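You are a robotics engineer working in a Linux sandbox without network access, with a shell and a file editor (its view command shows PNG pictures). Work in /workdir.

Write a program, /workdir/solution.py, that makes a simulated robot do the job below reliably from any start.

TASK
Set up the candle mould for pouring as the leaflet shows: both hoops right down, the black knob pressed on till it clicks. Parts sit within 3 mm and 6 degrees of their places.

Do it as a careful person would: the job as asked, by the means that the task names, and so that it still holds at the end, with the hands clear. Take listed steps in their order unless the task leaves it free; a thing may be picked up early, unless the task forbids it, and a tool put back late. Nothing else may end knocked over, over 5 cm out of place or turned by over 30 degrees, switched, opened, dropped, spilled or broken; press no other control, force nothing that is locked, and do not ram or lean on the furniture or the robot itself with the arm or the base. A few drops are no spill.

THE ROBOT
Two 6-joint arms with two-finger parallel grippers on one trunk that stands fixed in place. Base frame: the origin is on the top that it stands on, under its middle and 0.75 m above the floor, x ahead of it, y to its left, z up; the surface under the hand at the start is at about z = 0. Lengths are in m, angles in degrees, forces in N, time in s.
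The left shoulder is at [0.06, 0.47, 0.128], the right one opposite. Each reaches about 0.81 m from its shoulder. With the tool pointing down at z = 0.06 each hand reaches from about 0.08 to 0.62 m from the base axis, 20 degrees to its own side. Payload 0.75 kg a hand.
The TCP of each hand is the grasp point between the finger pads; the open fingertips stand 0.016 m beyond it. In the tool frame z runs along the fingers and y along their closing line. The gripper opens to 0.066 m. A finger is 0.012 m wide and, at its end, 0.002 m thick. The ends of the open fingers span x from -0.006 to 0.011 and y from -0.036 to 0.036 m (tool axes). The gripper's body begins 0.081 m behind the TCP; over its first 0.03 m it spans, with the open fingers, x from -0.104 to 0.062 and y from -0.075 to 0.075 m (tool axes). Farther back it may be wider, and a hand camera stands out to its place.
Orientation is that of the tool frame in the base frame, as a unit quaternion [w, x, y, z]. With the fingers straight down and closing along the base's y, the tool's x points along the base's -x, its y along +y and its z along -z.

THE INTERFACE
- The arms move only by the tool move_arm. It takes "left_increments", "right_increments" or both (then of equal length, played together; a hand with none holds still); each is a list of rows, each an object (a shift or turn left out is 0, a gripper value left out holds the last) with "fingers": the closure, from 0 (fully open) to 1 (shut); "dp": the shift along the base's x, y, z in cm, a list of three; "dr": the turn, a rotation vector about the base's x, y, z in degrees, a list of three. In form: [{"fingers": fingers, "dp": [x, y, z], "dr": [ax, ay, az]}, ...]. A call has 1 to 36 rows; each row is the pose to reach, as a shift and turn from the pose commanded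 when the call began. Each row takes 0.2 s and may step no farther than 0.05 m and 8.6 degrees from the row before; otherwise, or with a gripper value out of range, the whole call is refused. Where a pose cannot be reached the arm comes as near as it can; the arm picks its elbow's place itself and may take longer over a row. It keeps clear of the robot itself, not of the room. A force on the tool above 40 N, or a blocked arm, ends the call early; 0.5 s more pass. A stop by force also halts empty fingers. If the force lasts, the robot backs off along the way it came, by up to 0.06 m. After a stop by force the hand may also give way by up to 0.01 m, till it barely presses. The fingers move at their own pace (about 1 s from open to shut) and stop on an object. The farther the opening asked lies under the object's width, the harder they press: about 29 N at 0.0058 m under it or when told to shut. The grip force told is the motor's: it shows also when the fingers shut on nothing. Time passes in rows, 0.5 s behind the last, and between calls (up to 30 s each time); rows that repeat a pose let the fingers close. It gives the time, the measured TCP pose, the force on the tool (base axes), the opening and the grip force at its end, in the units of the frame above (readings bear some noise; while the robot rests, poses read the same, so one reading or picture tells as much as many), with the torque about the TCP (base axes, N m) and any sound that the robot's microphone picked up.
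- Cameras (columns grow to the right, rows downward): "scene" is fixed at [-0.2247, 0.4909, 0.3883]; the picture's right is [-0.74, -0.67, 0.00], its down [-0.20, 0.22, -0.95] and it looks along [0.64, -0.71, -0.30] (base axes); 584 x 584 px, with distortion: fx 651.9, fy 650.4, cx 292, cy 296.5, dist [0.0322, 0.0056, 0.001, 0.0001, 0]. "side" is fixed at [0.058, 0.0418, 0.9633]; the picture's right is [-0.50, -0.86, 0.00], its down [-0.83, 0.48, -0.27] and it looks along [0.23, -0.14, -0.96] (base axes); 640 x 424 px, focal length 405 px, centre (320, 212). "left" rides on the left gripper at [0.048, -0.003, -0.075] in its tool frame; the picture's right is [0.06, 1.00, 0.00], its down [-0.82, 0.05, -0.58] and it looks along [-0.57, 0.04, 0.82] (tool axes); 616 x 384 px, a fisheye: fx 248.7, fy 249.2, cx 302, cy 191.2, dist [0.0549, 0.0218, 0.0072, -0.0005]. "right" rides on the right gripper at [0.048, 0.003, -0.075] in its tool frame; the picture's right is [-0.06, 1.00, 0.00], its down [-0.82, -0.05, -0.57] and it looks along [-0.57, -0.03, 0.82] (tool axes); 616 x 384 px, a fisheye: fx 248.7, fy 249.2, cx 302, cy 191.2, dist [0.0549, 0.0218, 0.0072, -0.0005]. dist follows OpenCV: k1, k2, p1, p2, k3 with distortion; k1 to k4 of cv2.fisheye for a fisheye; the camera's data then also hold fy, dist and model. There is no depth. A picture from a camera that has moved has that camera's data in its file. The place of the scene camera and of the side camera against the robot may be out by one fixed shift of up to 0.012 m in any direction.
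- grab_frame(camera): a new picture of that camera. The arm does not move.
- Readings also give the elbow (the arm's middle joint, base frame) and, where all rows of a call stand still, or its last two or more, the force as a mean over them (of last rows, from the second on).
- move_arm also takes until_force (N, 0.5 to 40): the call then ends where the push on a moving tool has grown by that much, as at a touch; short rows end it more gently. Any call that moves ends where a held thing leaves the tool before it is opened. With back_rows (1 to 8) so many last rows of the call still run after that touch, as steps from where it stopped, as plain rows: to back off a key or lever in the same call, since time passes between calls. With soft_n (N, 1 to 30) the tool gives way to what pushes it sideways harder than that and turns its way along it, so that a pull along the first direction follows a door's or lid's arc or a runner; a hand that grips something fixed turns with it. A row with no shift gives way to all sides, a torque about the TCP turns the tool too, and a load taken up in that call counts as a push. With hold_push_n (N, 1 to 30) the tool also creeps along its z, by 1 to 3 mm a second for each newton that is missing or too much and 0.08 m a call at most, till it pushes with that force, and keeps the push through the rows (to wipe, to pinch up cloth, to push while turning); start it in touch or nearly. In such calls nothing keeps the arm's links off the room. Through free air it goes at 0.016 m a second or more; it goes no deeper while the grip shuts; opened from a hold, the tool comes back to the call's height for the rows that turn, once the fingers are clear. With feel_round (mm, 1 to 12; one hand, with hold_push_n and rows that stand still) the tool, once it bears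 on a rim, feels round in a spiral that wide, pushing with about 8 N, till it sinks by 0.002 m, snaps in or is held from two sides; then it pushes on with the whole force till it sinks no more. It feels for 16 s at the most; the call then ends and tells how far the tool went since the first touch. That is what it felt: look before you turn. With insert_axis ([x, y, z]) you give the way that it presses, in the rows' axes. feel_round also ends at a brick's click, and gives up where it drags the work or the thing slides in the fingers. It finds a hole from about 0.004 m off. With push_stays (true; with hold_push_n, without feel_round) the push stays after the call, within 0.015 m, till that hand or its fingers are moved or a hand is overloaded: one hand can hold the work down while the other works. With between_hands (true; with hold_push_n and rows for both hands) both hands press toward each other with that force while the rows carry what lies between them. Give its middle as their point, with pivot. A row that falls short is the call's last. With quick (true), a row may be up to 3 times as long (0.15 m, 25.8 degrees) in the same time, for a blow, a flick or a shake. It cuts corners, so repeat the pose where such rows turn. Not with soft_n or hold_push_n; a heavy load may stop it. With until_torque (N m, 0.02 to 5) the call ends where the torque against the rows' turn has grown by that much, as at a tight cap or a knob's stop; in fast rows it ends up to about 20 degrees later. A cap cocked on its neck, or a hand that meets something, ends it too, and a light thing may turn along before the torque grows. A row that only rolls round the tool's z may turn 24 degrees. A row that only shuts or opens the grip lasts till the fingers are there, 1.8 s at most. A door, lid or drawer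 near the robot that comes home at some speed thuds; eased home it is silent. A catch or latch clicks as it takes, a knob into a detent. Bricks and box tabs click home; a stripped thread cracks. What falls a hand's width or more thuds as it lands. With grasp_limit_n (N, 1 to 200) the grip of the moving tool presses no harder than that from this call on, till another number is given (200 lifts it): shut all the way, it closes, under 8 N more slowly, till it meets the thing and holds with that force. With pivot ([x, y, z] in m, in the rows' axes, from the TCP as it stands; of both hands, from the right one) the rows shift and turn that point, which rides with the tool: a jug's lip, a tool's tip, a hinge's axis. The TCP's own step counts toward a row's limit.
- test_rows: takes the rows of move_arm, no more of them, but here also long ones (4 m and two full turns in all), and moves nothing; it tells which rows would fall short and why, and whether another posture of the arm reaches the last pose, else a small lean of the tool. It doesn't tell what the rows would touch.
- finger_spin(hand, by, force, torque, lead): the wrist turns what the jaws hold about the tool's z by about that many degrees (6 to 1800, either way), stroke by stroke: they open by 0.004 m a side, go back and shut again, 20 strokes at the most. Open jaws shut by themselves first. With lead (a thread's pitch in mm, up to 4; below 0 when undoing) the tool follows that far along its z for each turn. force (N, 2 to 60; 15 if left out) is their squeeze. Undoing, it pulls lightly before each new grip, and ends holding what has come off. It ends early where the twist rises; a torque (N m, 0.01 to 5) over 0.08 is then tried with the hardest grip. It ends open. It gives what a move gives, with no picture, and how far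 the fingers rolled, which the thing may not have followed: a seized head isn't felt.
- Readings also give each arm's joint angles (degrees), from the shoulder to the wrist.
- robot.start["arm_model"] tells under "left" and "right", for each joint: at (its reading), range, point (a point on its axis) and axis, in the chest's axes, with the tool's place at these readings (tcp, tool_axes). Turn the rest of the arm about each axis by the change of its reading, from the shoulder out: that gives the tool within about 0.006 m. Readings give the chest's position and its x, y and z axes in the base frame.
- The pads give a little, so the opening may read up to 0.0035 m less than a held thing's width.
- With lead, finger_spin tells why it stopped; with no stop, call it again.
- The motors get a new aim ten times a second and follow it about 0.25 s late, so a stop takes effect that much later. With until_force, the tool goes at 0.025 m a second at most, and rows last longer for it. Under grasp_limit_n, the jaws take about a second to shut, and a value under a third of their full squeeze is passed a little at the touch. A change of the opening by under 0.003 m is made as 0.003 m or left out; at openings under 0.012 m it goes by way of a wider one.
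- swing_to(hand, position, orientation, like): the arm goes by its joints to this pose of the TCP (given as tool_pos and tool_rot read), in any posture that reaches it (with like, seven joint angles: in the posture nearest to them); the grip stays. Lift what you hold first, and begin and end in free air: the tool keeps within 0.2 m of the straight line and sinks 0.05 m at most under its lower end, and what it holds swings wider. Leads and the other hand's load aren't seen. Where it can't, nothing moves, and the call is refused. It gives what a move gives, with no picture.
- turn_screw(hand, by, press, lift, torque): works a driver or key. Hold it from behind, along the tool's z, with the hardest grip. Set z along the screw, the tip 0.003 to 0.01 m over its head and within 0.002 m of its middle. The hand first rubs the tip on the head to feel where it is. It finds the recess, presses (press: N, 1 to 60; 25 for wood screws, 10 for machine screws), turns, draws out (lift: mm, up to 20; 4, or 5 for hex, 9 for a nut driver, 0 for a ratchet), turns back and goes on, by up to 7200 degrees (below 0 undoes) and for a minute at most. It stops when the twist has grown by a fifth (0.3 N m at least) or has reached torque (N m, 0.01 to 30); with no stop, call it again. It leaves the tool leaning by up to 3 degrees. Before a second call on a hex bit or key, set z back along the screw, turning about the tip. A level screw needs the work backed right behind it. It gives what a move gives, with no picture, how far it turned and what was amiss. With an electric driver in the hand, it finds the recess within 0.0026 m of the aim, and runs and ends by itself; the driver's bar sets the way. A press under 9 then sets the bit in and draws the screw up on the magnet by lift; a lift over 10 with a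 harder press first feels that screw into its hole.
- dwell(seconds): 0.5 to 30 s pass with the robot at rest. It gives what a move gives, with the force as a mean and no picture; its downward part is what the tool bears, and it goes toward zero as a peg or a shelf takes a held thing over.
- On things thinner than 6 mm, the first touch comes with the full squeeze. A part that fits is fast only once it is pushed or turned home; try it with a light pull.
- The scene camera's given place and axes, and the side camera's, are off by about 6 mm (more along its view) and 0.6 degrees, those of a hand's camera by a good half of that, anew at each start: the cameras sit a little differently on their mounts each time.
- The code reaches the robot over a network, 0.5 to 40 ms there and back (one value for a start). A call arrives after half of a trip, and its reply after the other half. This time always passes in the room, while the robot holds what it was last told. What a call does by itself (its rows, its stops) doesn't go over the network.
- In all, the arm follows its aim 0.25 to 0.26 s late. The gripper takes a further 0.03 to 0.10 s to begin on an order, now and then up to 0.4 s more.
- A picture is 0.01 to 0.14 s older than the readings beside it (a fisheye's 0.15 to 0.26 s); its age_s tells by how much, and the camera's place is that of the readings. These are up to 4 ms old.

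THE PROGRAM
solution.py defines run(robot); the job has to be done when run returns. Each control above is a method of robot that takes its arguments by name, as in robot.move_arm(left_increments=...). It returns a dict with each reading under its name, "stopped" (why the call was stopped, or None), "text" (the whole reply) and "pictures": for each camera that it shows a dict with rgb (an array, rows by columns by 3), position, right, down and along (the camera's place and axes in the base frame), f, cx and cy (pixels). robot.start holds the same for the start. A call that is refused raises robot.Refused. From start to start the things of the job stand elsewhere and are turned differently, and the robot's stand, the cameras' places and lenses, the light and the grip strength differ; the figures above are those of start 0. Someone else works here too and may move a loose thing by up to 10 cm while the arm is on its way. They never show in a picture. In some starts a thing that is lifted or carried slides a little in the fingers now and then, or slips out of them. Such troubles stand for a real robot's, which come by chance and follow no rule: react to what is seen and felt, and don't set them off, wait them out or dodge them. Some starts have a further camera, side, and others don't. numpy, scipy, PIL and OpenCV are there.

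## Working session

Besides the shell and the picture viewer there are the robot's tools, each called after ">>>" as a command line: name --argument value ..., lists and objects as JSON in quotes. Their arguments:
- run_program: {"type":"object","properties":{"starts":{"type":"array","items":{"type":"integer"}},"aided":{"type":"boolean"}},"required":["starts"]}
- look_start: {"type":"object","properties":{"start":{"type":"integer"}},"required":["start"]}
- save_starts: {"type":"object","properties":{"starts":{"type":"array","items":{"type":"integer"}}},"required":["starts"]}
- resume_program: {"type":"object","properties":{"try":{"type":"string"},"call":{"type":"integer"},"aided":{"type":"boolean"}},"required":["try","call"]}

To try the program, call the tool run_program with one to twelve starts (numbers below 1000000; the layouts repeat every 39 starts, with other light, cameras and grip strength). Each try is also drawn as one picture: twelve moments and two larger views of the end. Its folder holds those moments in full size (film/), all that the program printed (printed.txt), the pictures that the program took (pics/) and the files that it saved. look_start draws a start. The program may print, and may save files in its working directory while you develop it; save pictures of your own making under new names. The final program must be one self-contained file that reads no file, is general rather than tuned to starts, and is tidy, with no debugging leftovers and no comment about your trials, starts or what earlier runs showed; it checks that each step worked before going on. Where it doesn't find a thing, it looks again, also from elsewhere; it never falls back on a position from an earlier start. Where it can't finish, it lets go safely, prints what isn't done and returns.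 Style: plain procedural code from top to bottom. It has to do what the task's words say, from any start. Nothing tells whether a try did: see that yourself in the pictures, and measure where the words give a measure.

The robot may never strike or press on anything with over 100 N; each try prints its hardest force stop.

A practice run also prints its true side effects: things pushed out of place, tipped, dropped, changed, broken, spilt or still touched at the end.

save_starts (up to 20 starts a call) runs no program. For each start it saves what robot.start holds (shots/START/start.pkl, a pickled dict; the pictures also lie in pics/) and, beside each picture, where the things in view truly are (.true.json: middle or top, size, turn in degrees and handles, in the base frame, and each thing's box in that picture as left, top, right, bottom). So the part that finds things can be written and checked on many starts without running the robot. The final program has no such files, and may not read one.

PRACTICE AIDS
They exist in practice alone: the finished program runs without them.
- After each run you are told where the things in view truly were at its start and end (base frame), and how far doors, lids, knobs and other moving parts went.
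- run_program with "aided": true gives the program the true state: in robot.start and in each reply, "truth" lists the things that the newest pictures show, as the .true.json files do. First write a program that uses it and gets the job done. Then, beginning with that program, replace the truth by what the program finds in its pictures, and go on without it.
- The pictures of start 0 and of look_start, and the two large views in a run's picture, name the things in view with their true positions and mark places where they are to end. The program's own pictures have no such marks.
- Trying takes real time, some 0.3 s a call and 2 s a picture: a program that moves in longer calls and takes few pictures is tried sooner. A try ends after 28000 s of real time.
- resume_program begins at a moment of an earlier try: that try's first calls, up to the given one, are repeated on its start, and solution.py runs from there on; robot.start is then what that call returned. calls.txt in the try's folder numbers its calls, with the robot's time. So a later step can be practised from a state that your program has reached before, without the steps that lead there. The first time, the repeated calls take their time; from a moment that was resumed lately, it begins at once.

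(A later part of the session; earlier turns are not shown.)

>>> run_program --starts '[45,46,49,42,43,48,55,57,67,77]'

```text
start 45: the program ran to its end; ended at 180 s after 73 calls; force stops 0; side effects: none; picture: runs/016_start45/film.png
truly, at the start (base frame, m): wick pin middle [0.521, 0.016, 0.087], turned 25.0 degrees; mould half middle [0.318, 0.17, 0.059], turned 142.0 degrees; mould half middle [0.233, 0.002, 0.059], turned -101.0 degrees; large hoop middle [0.237, -0.302, 0.017], turned 91.0 degrees; small hoop middle [0.314, -0.362, 0.017], turned 179.0 degrees; pouring collar middle [0.51, -0.229, 0.023], turned -155.0 degrees; centring bar middle [0.408, -0.423, 0.016], turned 145.0 degrees; wick knob middle [0.413, 0.146, 0.02], turned -54.0 degrees; mould base middle [0.365, -0.115, 0.022], turned -90.0 degrees; mould kit board middle [0.385, -0.115, 0.011], turned -90.0 degrees; mould leaflet middle [0.67, -0.115, 0.133], turned -90.0 degrees
truly, at the end (base frame, m): wick pin middle [0.386, -0.093, 0.038], turned 9.0 degrees; mould half middle [0.318, 0.17, 0.059], turned 142.0 degrees; mould half middle [0.233, 0.002, 0.059], turned -101.0 degrees; large hoop middle [0.237, -0.302, 0.017], turned 91.0 degrees; small hoop middle [0.314, -0.362, 0.017], turned 179.0 degrees; pouring collar middle [0.51, -0.229, 0.023], turned -155.0 degrees; centring bar middle [0.408, -0.423, 0.016], turned 145.0 degrees; wick knob middle [0.413, 0.146, 0.02], turned -54.0 degrees; mould base middle [0.365, -0.115, 0.022], turned -90.0 degrees; tea towel middle [0.421, 0.5, 0.003], its own corners [[0.536, 0.667, 0.001], [0.531, 0.665, 0.003], [0.532, 0.659, 0.004], [0.532, 0.654, 0.006]], 26% lying open; mould kit board middle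 [0.385, -0.115, 0.011], turned -90.0 degrees; mould leaflet middle [0.67, -0.115, 0.133], turned -90.0 degrees
[43] pin: it isn't where it was
[73] LookupError: it is nowhere to be seen

start 46: the program ran to its end; ended at 482 s after 229 calls; force stops 0; side effects: none; picture: runs/016_start46/film.png
truly, at the start (base frame, m): wick pin middle [0.487, 0.064, 0.087], turned 136.0 degrees; mould half middle [0.257, -0.131, 0.059], turned 175.0 degrees; mould half middle [0.224, 0.03, 0.059], turned 82.0 degrees; large hoop middle [0.303, -0.223, 0.017], turned 61.0 degrees; small hoop middle [0.243, -0.35, 0.017], turned -18.0 degrees; pouring collar middle [0.468, -0.222, 0.023], turned 100.0 degrees; centring bar middle [0.47, -0.398, 0.016], turned 124.0 degrees; wick knob middle [0.485, 0.149, 0.02], turned -12.0 degrees; mould base middle [0.365, -0.115, 0.022], turned -90.0 degrees; mould kit board middle [0.385, -0.115, 0.011], turned -90.0 degrees; mould leaflet middle [0.67, -0.115, 0.133], turned -90.0 degrees
truly, at the end (base frame, m): wick pin middle [0.366, -0.114, 0.093], turned 57.0 degrees; mould half middle [0.365, -0.126, 0.075], turned -93.0 degrees; mould half middle [0.366, -0.103, 0.075], turned 87.0 degrees; large hoop middle [0.365, -0.115, 0.043], turned 161.0 degrees; small hoop middle [0.367, -0.115, 0.095], turned -2.0 degrees; pouring collar middle [0.366, -0.114, 0.127], turned 131.0 degrees; centring bar middle [0.366, -0.113, 0.148], turned -90.0 degrees; wick knob middle [0.366, -0.113, 0.168], turned -43.0 degrees; tea towel middle [0.421, 0.5, 0.003], its own corners [[0.536, 0.667, 0.001], [0.531, 0.665, 0.003], [0.532, 0.659, 0.004], [0.532, 0.654, 0.006]], 26% lying open

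start 49: the program ran to its end; ended at 173 s after 70 calls; force stops 0; side effects: none; picture: runs/016_start49/film.png
truly, at the start (base frame, m): wick pin middle [0.36, 0.107, 0.087], turned 40.0 degrees; mould half middle [0.267, 0.096, 0.059], turned 179.0 degrees; mould half middle [0.26, -0.17, 0.059], turned -138.0 degrees; large hoop middle [0.247, -0.251, 0.017], turned -62.0 degrees; small hoop middle [0.319, -0.396, 0.017], turned -42.0 degrees; pouring collar middle [0.504, -0.294, 0.023], turned -173.0 degrees; centring bar middle [0.487, -0.407, 0.016], turned -19.0 degrees; wick knob middle [0.429, 0.167, 0.02], turned 12.0 degrees; tea towel middle [0.421, 0.5, 0.003], its own corners [[0.536, 0.667, 0.001], [0.531, 0.665, 0.003], [0.532, 0.659, 0.004], [0.532, 0.654, 0.006]], 26% lying open; mould base middle [0.365, -0.115, 0.022], turned -90.0 degrees
truly, at the end (base frame, m): wick pin middle [0.241, 0.095, 0.02], turned 0.0 degrees; mould half middle [0.267, 0.096, 0.059], turned 179.0 degrees; mould half middle [0.26, -0.17, 0.059], turned -138.0 degrees; large hoop middle [0.247, -0.251, 0.017], turned -62.0 degrees; small hoop middle [0.319, -0.396, 0.017], turned -42.0 degrees; pouring collar middle [0.504, -0.294, 0.023], turned -173.0 degrees; centring bar middle [0.487, -0.407, 0.016], turned -19.0 degrees; wick knob middle [0.429, 0.167, 0.02], turned 12.0 degrees; mould base middle [0.365, -0.115, 0.022], turned -90.0 degrees; tea towel middle [0.421, 0.5, 0.003], its own corners [[0.536, 0.667, 0.001], [0.531, 0.665, 0.003], [0.532, 0.659, 0.004], [0.532, 0.654, 0.006]], 26% lying open; mould kit board middle [0.385, -0.115, 0.011], turned -90.0 degrees; mould leaflet middle [0.67, -0.115, 0.133], turned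 -90.0 degrees
[40] pin: it isn't where it was
[70] LookupError: it is nowhere to be seen

start 42: the program ran to its end; ended at 439 s after 225 calls; force stops 0; side effects: none; picture: runs/016_start42/film.png
truly, at the start (base frame, m): wick pin middle [0.435, -0.157, 0.087], turned 83.0 degrees; mould half middle [0.179, -0.029, 0.059], turned -88.0 degrees; mould half middle [0.178, 0.077, 0.059], turned 162.0 degrees; large hoop middle [0.175, -0.257, 0.017], turned 175.0 degrees; small hoop middle [0.232, -0.402, 0.017], turned 128.0 degrees; pouring collar middle [0.475, -0.074, 0.023], turned -166.0 degrees; centring bar middle [0.373, -0.43, 0.016], turned 30.0 degrees; wick knob middle [0.353, 0.123, 0.02], turned -122.0 degrees; tea towel middle [0.371, 0.5, 0.003], its own corners [[0.486, 0.667, 0.001], [0.481, 0.665, 0.003], [0.482, 0.659, 0.004], [0.482, 0.654, 0.006]], 26% lying open; mould base middle [0.315, -0.115, 0.022], turned -90.0 degrees; mould kit board middle [0.335, -0.115, 0.011], turned -90.0 degrees; mould leaflet middle [0.62, -0.115, 0.133], turned -90.0 degrees
truly, at the end (base frame, m): wick pin middle [0.315, -0.115, 0.093], turned 102.0 degrees; mould half middle [0.316, -0.127, 0.075], turned -90.0 degrees; mould half middle [0.315, -0.104, 0.075], turned 90.0 degrees; large hoop middle [0.315, -0.115, 0.043], turned 175.0 degrees; small hoop middle [0.316, -0.115, 0.095], turned 157.0 degrees; pouring collar middle [0.316, -0.114, 0.127], turned -168.0 degrees; centring bar middle [0.315, -0.115, 0.148], turned 90.0 degrees; wick knob middle [0.315, -0.115, 0.168], turned -167.0 degrees; tea towel middle [0.371, 0.5, 0.003], its own corners [[0.486, 0.667, 0.001], [0.481, 0.665, 0.003], [0.482, 0.659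, 0.004], [0.482, 0.654, 0.006]], 26% lying open

start 43: the program ran to its end; ended at 447 s after 216 calls; force stops 0; side effects: none; picture: runs/016_start43/film.png
truly, at the start (base frame, m): wick pin middle [0.419, -0.256, 0.087], turned 161.0 degrees; mould half middle [0.246, 0.01, 0.059], turned 124.0 degrees; mould half middle [0.246, 0.16, 0.059], turned -64.0 degrees; large hoop middle [0.277, -0.217, 0.017], turned 94.0 degrees; small hoop middle [0.353, -0.376, 0.017], turned 144.0 degrees; pouring collar middle [0.503, -0.304, 0.023], turned 73.0 degrees; centring bar middle [0.459, -0.421, 0.016], turned -122.0 degrees; wick knob middle [0.396, 0.186, 0.02], turned 12.0 degrees; tea towel middle [0.421, 0.5, 0.003], its own corners [[0.536, 0.667, 0.001], [0.531, 0.665, 0.003], [0.532, 0.659, 0.004], [0.532, 0.654, 0.006]], 26% lying open; mould base middle [0.365, -0.115, 0.022], turned -90.0 degrees; mould kit board middle [0.385, -0.115, 0.011], turned -90.0 degrees
truly, at the end (base frame, m): wick pin middle [0.365, -0.114, 0.093], turned -179.0 degrees; mould half middle [0.365, -0.126, 0.075], turned -89.0 degrees; mould half middle [0.365, -0.103, 0.075], turned 91.0 degrees; large hoop middle [0.365, -0.115, 0.043], turned 34.0 degrees; small hoop middle [0.365, -0.115, 0.095], turned 168.0 degrees; pouring collar middle [0.365, -0.115, 0.127], turned 118.0 degrees; centring bar middle [0.366, -0.114, 0.148], turned -90.0 degrees; wick knob middle [0.365, -0.114, 0.168], turned -34.0 degrees; tea towel middle [0.421, 0.5, 0.003], its own corners [[0.536, 0.667, 0.001], [0.531, 0.665, 0.003], [0.532, 0.659, 0.004], [0.532, 0.654, 0.006]], 26% lying open

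start 48: the program ran to its end; ended at 557 s after 276 calls; force stops 0; side effects: none; picture: runs/016_start48/film.png
truly, at the start (base frame, m): wick pin middle [0.474, -0.029, 0.087], turned 27.0 degrees; mould half middle [0.17, -0.085, 0.059], turned -40.0 degrees; mould half middle [0.21, 0.151, 0.059], turned -57.0 degrees; large hoop middle [0.186, -0.308, 0.017], turned 107.0 degrees; small hoop middle [0.298, -0.421, 0.017], turned -40.0 degrees; pouring collar middle [0.442, -0.266, 0.023], turned -56.0 degrees; centring bar middle [0.365, -0.34, 0.023], turned -90.0 degrees; wick knob middle [0.357, 0.128, 0.02], turned 82.0 degrees; tea towel middle [0.372, 0.5, 0.003], its own corners [[0.486, 0.667, 0.001], [0.481, 0.665, 0.003], [0.482, 0.658, 0.004], [0.482, 0.654, 0.006]], 26% lying open; mould base middle [0.315, -0.115, 0.022], turned -90.0 degrees; mould kit board middle [0.335, -0.115, 0.011], turned -90.0 degrees
truly, at the end (base frame, m): wick pin middle [0.316, -0.115, 0.093], turned 48.0 degrees; mould half middle [0.31, -0.186, 0.034], turned -94.0 degrees; mould half middle [0.316, -0.103, 0.075], turned 88.0 degrees; large hoop middle [0.316, -0.111, 0.053], turned 104.0 degrees; small hoop middle [0.315, -0.114, 0.095], turned 6.0 degrees; pouring collar middle [0.316, -0.116, 0.127], turned 18.0 degrees; centring bar middle [0.316, -0.115, 0.148], turned -91.0 degrees; wick knob middle [0.316, -0.115, 0.168], turned 38.0 degrees; tea towel middle [0.372, 0.5, 0.003], its own corners [[0.486, 0.667, 0.001], [0.481, 0.665, 0.003], [0.482, 0.658, 0.004], [0.482, 0.654, 0.006]], 26% lying open; mould base middle [0.315, -0.115, 0.022], turned -90.0 degrees

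start 55: the program ran to its end; ended at 484 s after 227 calls; force stops 0; side effects: none; picture: runs/016_start55/film.png
truly, at the start (base frame, m): wick pin middle [0.387, -0.24, 0.087], turned -72.0 degrees; mould half middle [0.324, -0.247, 0.059], turned -78.0 degrees; mould half middle [0.27, 0.123, 0.059], turned -144.0 degrees; large hoop middle [0.219, -0.214, 0.017], turned -23.0 degrees; small hoop middle [0.237, -0.393, 0.017], turned -173.0 degrees; pouring collar middle [0.501, -0.247, 0.023], turned 116.0 degrees; centring bar middle [0.428, -0.367, 0.02], turned 145.0 degrees; wick knob middle [0.428, 0.143, 0.02], turned 14.0 degrees; tea towel middle [0.421, 0.5, 0.003], its own corners [[0.536, 0.667, 0.001], [0.531, 0.665, 0.003], [0.532, 0.659, 0.004], [0.532, 0.654, 0.006]], 26% lying open; mould base middle [0.365, -0.115, 0.022], turned -90.0 degrees; mould kit board middle [0.385, -0.115, 0.011], turned -90.0 degrees
truly, at the end (base frame, m): wick pin middle [0.365, -0.114, 0.093], turned -53.0 degrees; mould half middle [0.365, -0.126, 0.075], turned -91.0 degrees; mould half middle [0.366, -0.103, 0.075], turned 89.0 degrees; large hoop middle [0.365, -0.115, 0.043], turned -23.0 degrees; small hoop middle [0.365, -0.114, 0.095], turned -155.0 degrees; pouring collar middle [0.365, -0.115, 0.127], turned 160.0 degrees; centring bar middle [0.366, -0.114, 0.148], turned -90.0 degrees; wick knob middle [0.365, -0.114, 0.168], turned 29.0 degrees; tea towel middle [0.421, 0.5, 0.003], its own corners [[0.536, 0.667, 0.001], [0.531, 0.665, 0.003], [0.532, 0.659, 0.004], [0.532, 0.654, 0.006]], 26% lying open
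[126] small hoop: it isn't where it was

start 57: the program ran to its end; ended at 482 s after 227 calls; force stops 0; side effects: none; picture: runs/016_start57/film.png
truly, at the start (base frame, m): wick pin middle [0.326, 0.064, 0.087], turned -171.0 degrees; mould half middle [0.187, 0.001, 0.059], turned 89.0 degrees; mould half middle [0.202, 0.122, 0.059], turned 29.0 degrees; large hoop middle [0.265, -0.245, 0.017], turned -90.0 degrees; small hoop middle [0.173, -0.266, 0.017], turned -138.0 degrees; pouring collar middle [0.454, 0.04, 0.023], turned -167.0 degrees; centring bar middle [0.376, -0.405, 0.016], turned 151.0 degrees; wick knob middle [0.32, 0.202, 0.02], turned -33.0 degrees; mould base middle [0.315, -0.115, 0.022], turned -90.0 degrees; mould kit board middle [0.335, -0.115, 0.011], turned -90.0 degrees; mould leaflet middle [0.62, -0.115, 0.133], turned -90.0 degrees; thumb nut middle [0.465, -0.345, 0.667], turned -90.0 degrees; thumb nut middle [0.465, -0.29, 0.667], turned -90.0 degrees; thumb nut middle [0.465, -0.4, 0.667], turned -90.0 degrees; thumb nut middle [0.465, -0.235, 0.667], turned -90.0 degrees; ball finial middle [0.41, -0.16, 0.672], turned -90.0 degrees
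truly, at the end (base frame, m): wick pin middle [0.315, -0.115, 0.093], turned 176.0 degrees; mould half middle [0.315, -0.103, 0.075], turned 90.0 degrees; mould half middle [0.315, -0.126, 0.075], turned -90.0 degrees; large hoop middle [0.315, -0.114, 0.043], turned -31.0 degrees; small hoop middle [0.315, -0.114, 0.095], turned -142.0 degrees; pouring collar middle [0.315, -0.114, 0.127], turned -153.0 degrees; centring bar middle [0.315, -0.115, 0.148], turned -90.0 degrees; wick knob middle [0.315, -0.115, 0.168], turned -63.0 degrees; tea towel middle [0.371, 0.5, 0.003], its own corners [[0.486, 0.667, 0.001], [0.481, 0.665, 0.003], [0.482, 0.659, 0.004], [0.482, 0.654, 0.006]], 26% lying open

start 67: the program ran to its end; ended at 490 s after 240 calls; force stops 0; side effects: none; picture: runs/016_start67/film.png
truly, at the start (base frame, m): wick pin middle [0.528, -0.137, 0.087], turned 25.0 degrees; mould half middle [0.32, 0.175, 0.059], turned 136.0 degrees; mould half middle [0.215, 0.063, 0.059], turned -27.0 degrees; large hoop middle [0.248, -0.279, 0.017], turned 86.0 degrees; small hoop middle [0.273, -0.416, 0.017], turned -180.0 degrees; pouring collar middle [0.41, -0.229, 0.023], turned -54.0 degrees; centring bar middle [0.466, -0.415, 0.016], turned -150.0 degrees; wick knob middle [0.387, 0.11, 0.02], turned 32.0 degrees; tea towel middle [0.422, 0.5, 0.003], its own corners [[0.536, 0.667, 0.001], [0.531, 0.665, 0.003], [0.532, 0.658, 0.004], [0.532, 0.654, 0.006]], 26% lying open; mould base middle [0.365, -0.115, 0.022], turned -90.0 degrees; mould kit board middle [0.385, -0.115, 0.011], turned -90.0 degrees
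truly, at the end (base frame, m): wick pin middle [0.365, -0.115, 0.093], turned 44.0 degrees; mould half middle [0.366, -0.103, 0.075], turned 88.0 degrees; mould half middle [0.365, -0.126, 0.075], turned -92.0 degrees; large hoop middle [0.366, -0.115, 0.043], turned 79.0 degrees; small hoop middle [0.366, -0.114, 0.095], turned -139.0 degrees; pouring collar middle [0.366, -0.115, 0.127], turned -52.0 degrees; centring bar middle [0.365, -0.115, 0.148], turned -90.0 degrees; wick knob middle [0.365, -0.115, 0.168], turned -13.0 degrees; tea towel middle [0.422, 0.5, 0.003], its own corners [[0.536, 0.667, 0.001], [0.531, 0.665, 0.003], [0.532, 0.658, 0.004], [0.532, 0.654, 0.006]], 26% lying open

start 77: the program ran to its end; ended at 482 s after 231 calls; force stops 0; side effects: none; picture: runs/016_start77/film.png
truly, at the start (base frame, m): wick pin middle [0.437, 0.104, 0.087], turned 81.0 degrees; mould half middle [0.233, 0.118, 0.059], turned -156.0 degrees; mould half middle [0.233, 0.049, 0.059], turned -140.0 degrees; large hoop middle [0.279, -0.243, 0.017], turned -168.0 degrees; small hoop middle [0.262, -0.326, 0.017], turned 117.0 degrees; pouring collar middle [0.438, -0.265, 0.023], turned -128.0 degrees; centring bar middle [0.384, -0.366, 0.02], turned 50.0 degrees; wick knob middle [0.465, 0.209, 0.02], turned -80.0 degrees; mould base middle [0.365, -0.115, 0.022], turned -90.0 degrees; mould kit board middle [0.385, -0.115, 0.011], turned -90.0 degrees; mould leaflet middle [0.668, -0.125, 0.133], turned -90.0 degrees
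truly, at the end (base frame, m): wick pin middle [0.365, -0.115, 0.093], turned 28.0 degrees; mould half middle [0.365, -0.103, 0.075], turned 90.0 degrees; mould half middle [0.366, -0.126, 0.075], turned -89.0 degrees; large hoop middle [0.365, -0.115, 0.043], turned 170.0 degrees; small hoop middle [0.365, -0.115, 0.095], turned 129.0 degrees; pouring collar middle [0.365, -0.114, 0.127], turned -113.0 degrees; centring bar middle [0.365, -0.114, 0.148], turned 90.0 degrees; wick knob middle [0.365, -0.115, 0.168], turned -141.0 degrees; tea towel middle [0.421, 0.5, 0.003], its own corners [[0.536, 0.667, 0.001], [0.531, 0.665, 0.003], [0.532, 0.659, 0.004], [0.532, 0.654, 0.006]], 26% lying open
```

```bash
cd /workdir/runs; for r in 016_start45 016_start49 016_start46 016_start77; do echo $r; head -19 $r/notes.txt | cut -c1-130; done; echo; awk '/== first half/{f=1} /== small hoop/{f=0} f' 016_start48/notes.txt | cut -c1-130
```

```text
016_start45
== pin (call 25, pic 11)
  take pin 4.41 left tilt 40 (156.9 130.8 9.1)
  fit pic12 pin 0.53/125 (156.4 131.6 9.5) moved (-0.5 0.7 0.4) (0.2 0.0 1.2)
  fit pic13 pin 0.63/294 (155.7 131.8 10.1) moved (-0.8 0.3 0.6) (0.2 0.1 0.0)
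  settle 1 (0.2 -0.6 1.2)
  shut 4.6
== pin (call 33, pic 13)
  held pic14 pin 0.58/247 at (0.4 97.6 33.4) change (2.0 -0.6 2.3) (0.2 1.0 0.0)
  settle 1 (-0.3 1.6 -1.5)
  foot put (1.2 97.7 10.7) [0.3, 0.2, 1.2]
== pin (call 40, pic 14)
  take pin 0.38 right tilt 10 (1.2 97.7 9.0)
  fit pic15 pin 0.12/29 (3.3 95.7 8.9) moved (2.1 -2.0 -0.1) (0.0 -0.0 0.0)
!! pin: it isn't where it was
== pin (call 43, pic 15)
Traceback (most recent call last):
  File "solution.py", line 1535, in run
    try: _run(_Rec(robot))
         ~~~~^^^^^^^^^^^^^
016_start49
  register pic11 0.71/584 (-2.9 1.0 -0.0)
== pin (call 25, pic 11)
  take pin 3.02 left tilt 0 (-4.6 222.6 9.0)
  fit pic12 pin 0.63/154 (-4.9 222.2 9.0) moved (-0.3 -0.4 0.0) (0.0 0.2 0.4)
  fit pic13 pin 0.66/299 (-5.0 222.1 9.6) moved (-0.1 -0.2 0.6) (0.2 0.3 -1.7)
  settle 0 (0.9 -0.1 0.4)
  shut 4.8
== pin (call 31, pic 13)
  held pic14 pin 0.59/205 at (-119.9 120.4 27.2) change (0.1 -0.3 -0.4) (-0.1 0.1 0.0)
  settle 1 (1.6 -0.5 -0.5)
  foot put (-120.1 117.8 10.2) [1.8, -5.0, 2.5]
== pin (call 37, pic 14)
  take pin 0.32 right tilt 0 (-120.1 117.8 9.0)
  fit pic15 pin 0.03/7 (-119.4 117.4 9.0) moved (0.7 -0.4 0.0) (0.0 0.0 -0.0)
!! pin: it isn't where it was
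== pin (call 40, pic 15)
Traceback (most recent call last):
  File "solution.py", line 1535, in run
    try: _run(_Rec(robot))
016_start46
== pin (call 25, pic 11)
  take pin 4.06 left tilt 30 (122.0 179.6 9.1)
  fit pic12 pin 0.47/109 (122.1 179.3 8.2) moved (0.1 -0.3 -0.9) (-0.1 -0.3 3.8)
  fit pic13 pin 0.52/237 (122.1 179.1 9.1) moved (0.1 -0.2 0.9) (0.2 0.3 0.1)
  settle 2 (0.4 -0.8 -0.0)
  shut 4.8
== pin (call 35, pic 13)
  held pic14 pin 0.54/196 at (-102.8 101.2 30.8) change (1.3 0.0 -1.7) (0.1 2.5 -0.1)
  settle 1 (0.4 -0.2 1.3)
  foot put (-100.6 98.1 9.8) [-0.4, -0.3, 0.4]
== pin (call 42, pic 14)
  take pin 0.10 right tilt 0 (-100.6 98.1 9.0)
  fit pic15 pin 0.55/133 (-100.9 98.8 8.7) moved (-0.3 0.7 -0.3) (0.2 0.1 12.7)
  fit pic16 pin 0.53/230 (-100.6 98.4 8.9) moved (0.3 -0.4 0.1) (-0.1 -0.2 -3.9)
  settle 1 (-0.9 -0.0 0.4)
  shut 5.1
== pin (call 50, pic 16)
  held pic17 pin 0.40/140 at (-2.2 -1.5 46.6) change (1.1 -0.8 -4.5) (0.1 -1.0 -0.4)
  settle 2 (0.1 0.3 0.1)
016_start77
== pin (call 25, pic 11)
  take pin 3.36 left tilt 10 (71.4 219.6 9.0)
  fit pic12 pin 0.57/138 (72.3 219.2 9.3) moved (0.9 -0.3 0.2) (0.1 0.1 0.6)
  fit pic13 pin 0.67/279 (72.6 219.8 10.1) moved (0.2 0.6 0.8) (0.2 0.3 -0.8)
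  settle 2 (-0.6 0.6 -2.9)
  shut 5.1
== pin (call 34, pic 13)
  register pic14 0.31/125 (2.0 1.8 -1.9)
  held pic14 pin 0.60/211 at (-122.1 101.8 26.1) change (0.2 -0.5 0.1) (0.3 -0.3 -0.1)
  settle 1 (-0.2 0.2 0.6)
  foot put (-118.8 101.5 7.3) [-2.6, 5.3, -2.6]
== pin (call 40, pic 14)
  take pin 0.04 right tilt 0 (-118.8 101.5 9.0)
  fit pic15 pin 0.54/129 (-118.1 99.7 8.7) moved (0.8 -1.7 -0.3) (0.3 -0.1 -12.8)
  fit pic16 pin 0.60/260 (-118.4 98.5 9.5) moved (-0.4 -1.2 0.8) (-0.2 -0.0 -3.5)
  settle 2 (-0.3 -0.9 -0.2)
  shut 5.1
== pin (call 49, pic 16)
  held pic17 pin 0.46/159 at (1.1 -1.3 41.1) change (-0.5 -0.0 0.7) (0.1 0.3 0.0)

== first half (call 45, pic 15)
  take first half 0.16 right tilt 0 (-154.3 36.8 9.2)
  fit pic16 first half 0.41/107 (-153.8 37.2 9.0) moved (0.6 0.4 -0.2) (0.1 0.2 -3.5)
  fit pic17 first half 0.52/169 (-153.5 37.2 9.3) moved (0.3 0.0 0.3) (0.1 -0.0 1.4)
  settle 0 (0.0 -0.5 -0.3)
  shut 40.3
== first half (call 51, pic 17)
  held pic18 first half 0.36/116 at (0.7 -43.0 56.2) change (-13.9 -0.1 -9.5) (0.0 -11.1 -1.4)
  held pic19 first half 0.29/95 at (-0.6 -5.8 47.7) change (0.5 1.2 -3.3) (-0.6 -0.5 -1.5)
  base 0.43/116 (0.7 0.8 0.0)
  settle 4 (-0.8 -1.9 -5.8)
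  foot 30 (-1.9 -1.2 27.8) [-3.0, -3.5, -1.6]
  foot 22.5 (-1.2 -1.0 18.8) [0.8, 2.2, -0.4]
  judge pic20 first half 0.12/22 (0.6 0.8 29.5) moved (-0.1 -0.0 4.5) (-0.4 -0.4 -1.3)
== second half (call 66, pic 20)
  take second half 3.01 left tilt 0 (-112.1 276.3 8.7)
  fit pic21 second half 0.57/150 (-110.9 276.0 8.0) moved (1.2 -0.3 -0.8) (0.1 -0.1 -1.6)
  fit pic22 second half 0.61/240 (-110.7 276.0 9.0) moved (0.2 -0.0 1.0) (-0.1 0.0 -0.4)
  settle 1 (0.1 -0.1 -0.1)
  shut 39.5
== second half (call 74, pic 22)
  held pic23 second half 0.68/246 at (-120.7 121.5 28.3) change (-0.2 -0.2 0.2) (0.1 0.1 -0.0)
  settle 1 (0.2 -1.1 0.9)
  foot put (-119.7 120.2 8.3) [-1.3, 4.7, -1.8]
== second half (call 80, pic 23)
  take second half 0.26 right tilt 0 (-119.7 120.2 9.0)
  fit pic24 second half 0.67/171 (-119.9 120.5 8.0) moved (-0.2 0.3 -1.0) (-0.1 0.1 0.8)
  fit pic25 second half 0.72/282 (-119.6 120.6 8.8) moved (0.3 0.1 0.9) (0.0 -0.0 -0.6)
  settle 1 (-0.4 -0.2 0.7)
  shut 39.1
== second half (call 88, pic 25)
  held pic26 second half 0.76/267 at (0.1 57.1 43.9) change (-0.8 0.7 -0.1) (0.1 -0.1 0.2)
  base 0.53/126 (0.4 -0.0 0.0)
  held pic27 second half 0.65/194 at (-1.1 6.3 41.9) change (0.3 0.0 0.1) (-0.0 0.2 -0.2)
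  settle 1 (0.3 -0.0 0.8)
  foot 30 (0.8 -0.4 29.0) [1.1, 1.4, -0.6]
  foot 22.5 (1.1 1.7 24.8) [3.4, 5.0, 5.4]
  judge pic28 second half 0.59/81 (0.4 -0.1 24.9) moved (0.2 -0.0 -0.1) (-0.1 0.4 -0.9)
== large hoop (call 100, pic 28)
  take large hoop 0.03 right tilt 0 (-129.1 -193.0 9.1)
  fit pic29 large hoop 0.80/301 (-129.1 -193.7 9.6) moved (-0.0 -0.7 0.5) (-0.1 0.0 -0.0)
  fit pic30 large hoop 0.80/422 (-129.0 -193.3 10.1) moved (0.2 0.4 0.5) (-0.0 -0.0 5.2)
  settle 0 (-0.3 0.6 1.1)
  shut 55.9
== large hoop (call 106, pic 30)
  held pic31 large hoop 0.82/408 at (1.1 -1.3 185.9) change (-0.4 -1.2 0.6) (0.2 0.2 -0.0)
  held pic32 large hoop 0.82/400 at (0.1 -1.1 133.8) change (0.0 0.0 0.0) (0.0 0.0 -0.0)
  settle 2 (-0.4 -0.3 0.3)
  foot 119 (0.5 -0.0 118.3) [0.1, 1.7, -0.2]
  foot 105 (-0.7 -1.5 103.5) [-1.4, -1.2, -1.0]
  foot 91 (0.8 -0.8 90.7) [-0.2, -0.9, -1.4]
  foot 81 (0.1 -0.3 81.0) [2.4, 1.8, -1.5]
  foot 70 (0.0 0.1 70.4) [-1.3, 0.0, 0.0]
  judge pic33 large hoop 0.21/31 (0.1 -0.5 41.0) moved (0.0 -0.1 6.0) (-0.3 -1.6 0.0)
```

```bash
cd /workdir/runs && grep -c "foot dip" 016*/notes.txt | tr '\n' ' '; echo; grep -B3 '^!!' 016_start55/notes.txt; cd ../dev; OMP_NUM_THREADS=1 python3 collect.py 016_start{45,46,49,42,43,48,55,57,67,77}
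```

```text
016_start42/notes.txt:2 016_start43/notes.txt:1 016_start45/notes.txt:0 016_start46/notes.txt:2 016_start48/notes.txt:1 016_start49/notes.txt:0 016_start55/notes.txt:1 016_start57/notes.txt:1 016_start67/notes.txt:1 016_start77/notes.txt:1 
== small hoop (call 124, pic 33)
  take small hoop 0.04 right tilt 0 (-128.9 -278.7 9.0)
  fit pic34 small hoop 0.06/20 (-129.4 -279.0 9.1) moved (-0.6 -0.3 0.1) (0.0 0.0 -0.0)
!! small hoop: it isn't where it was
['016_start45', '016_start46', '016_start49', '016_start42', '016_start43', '016_start48', '016_start55', '016_start57', '016_start67', '016_start77']
```

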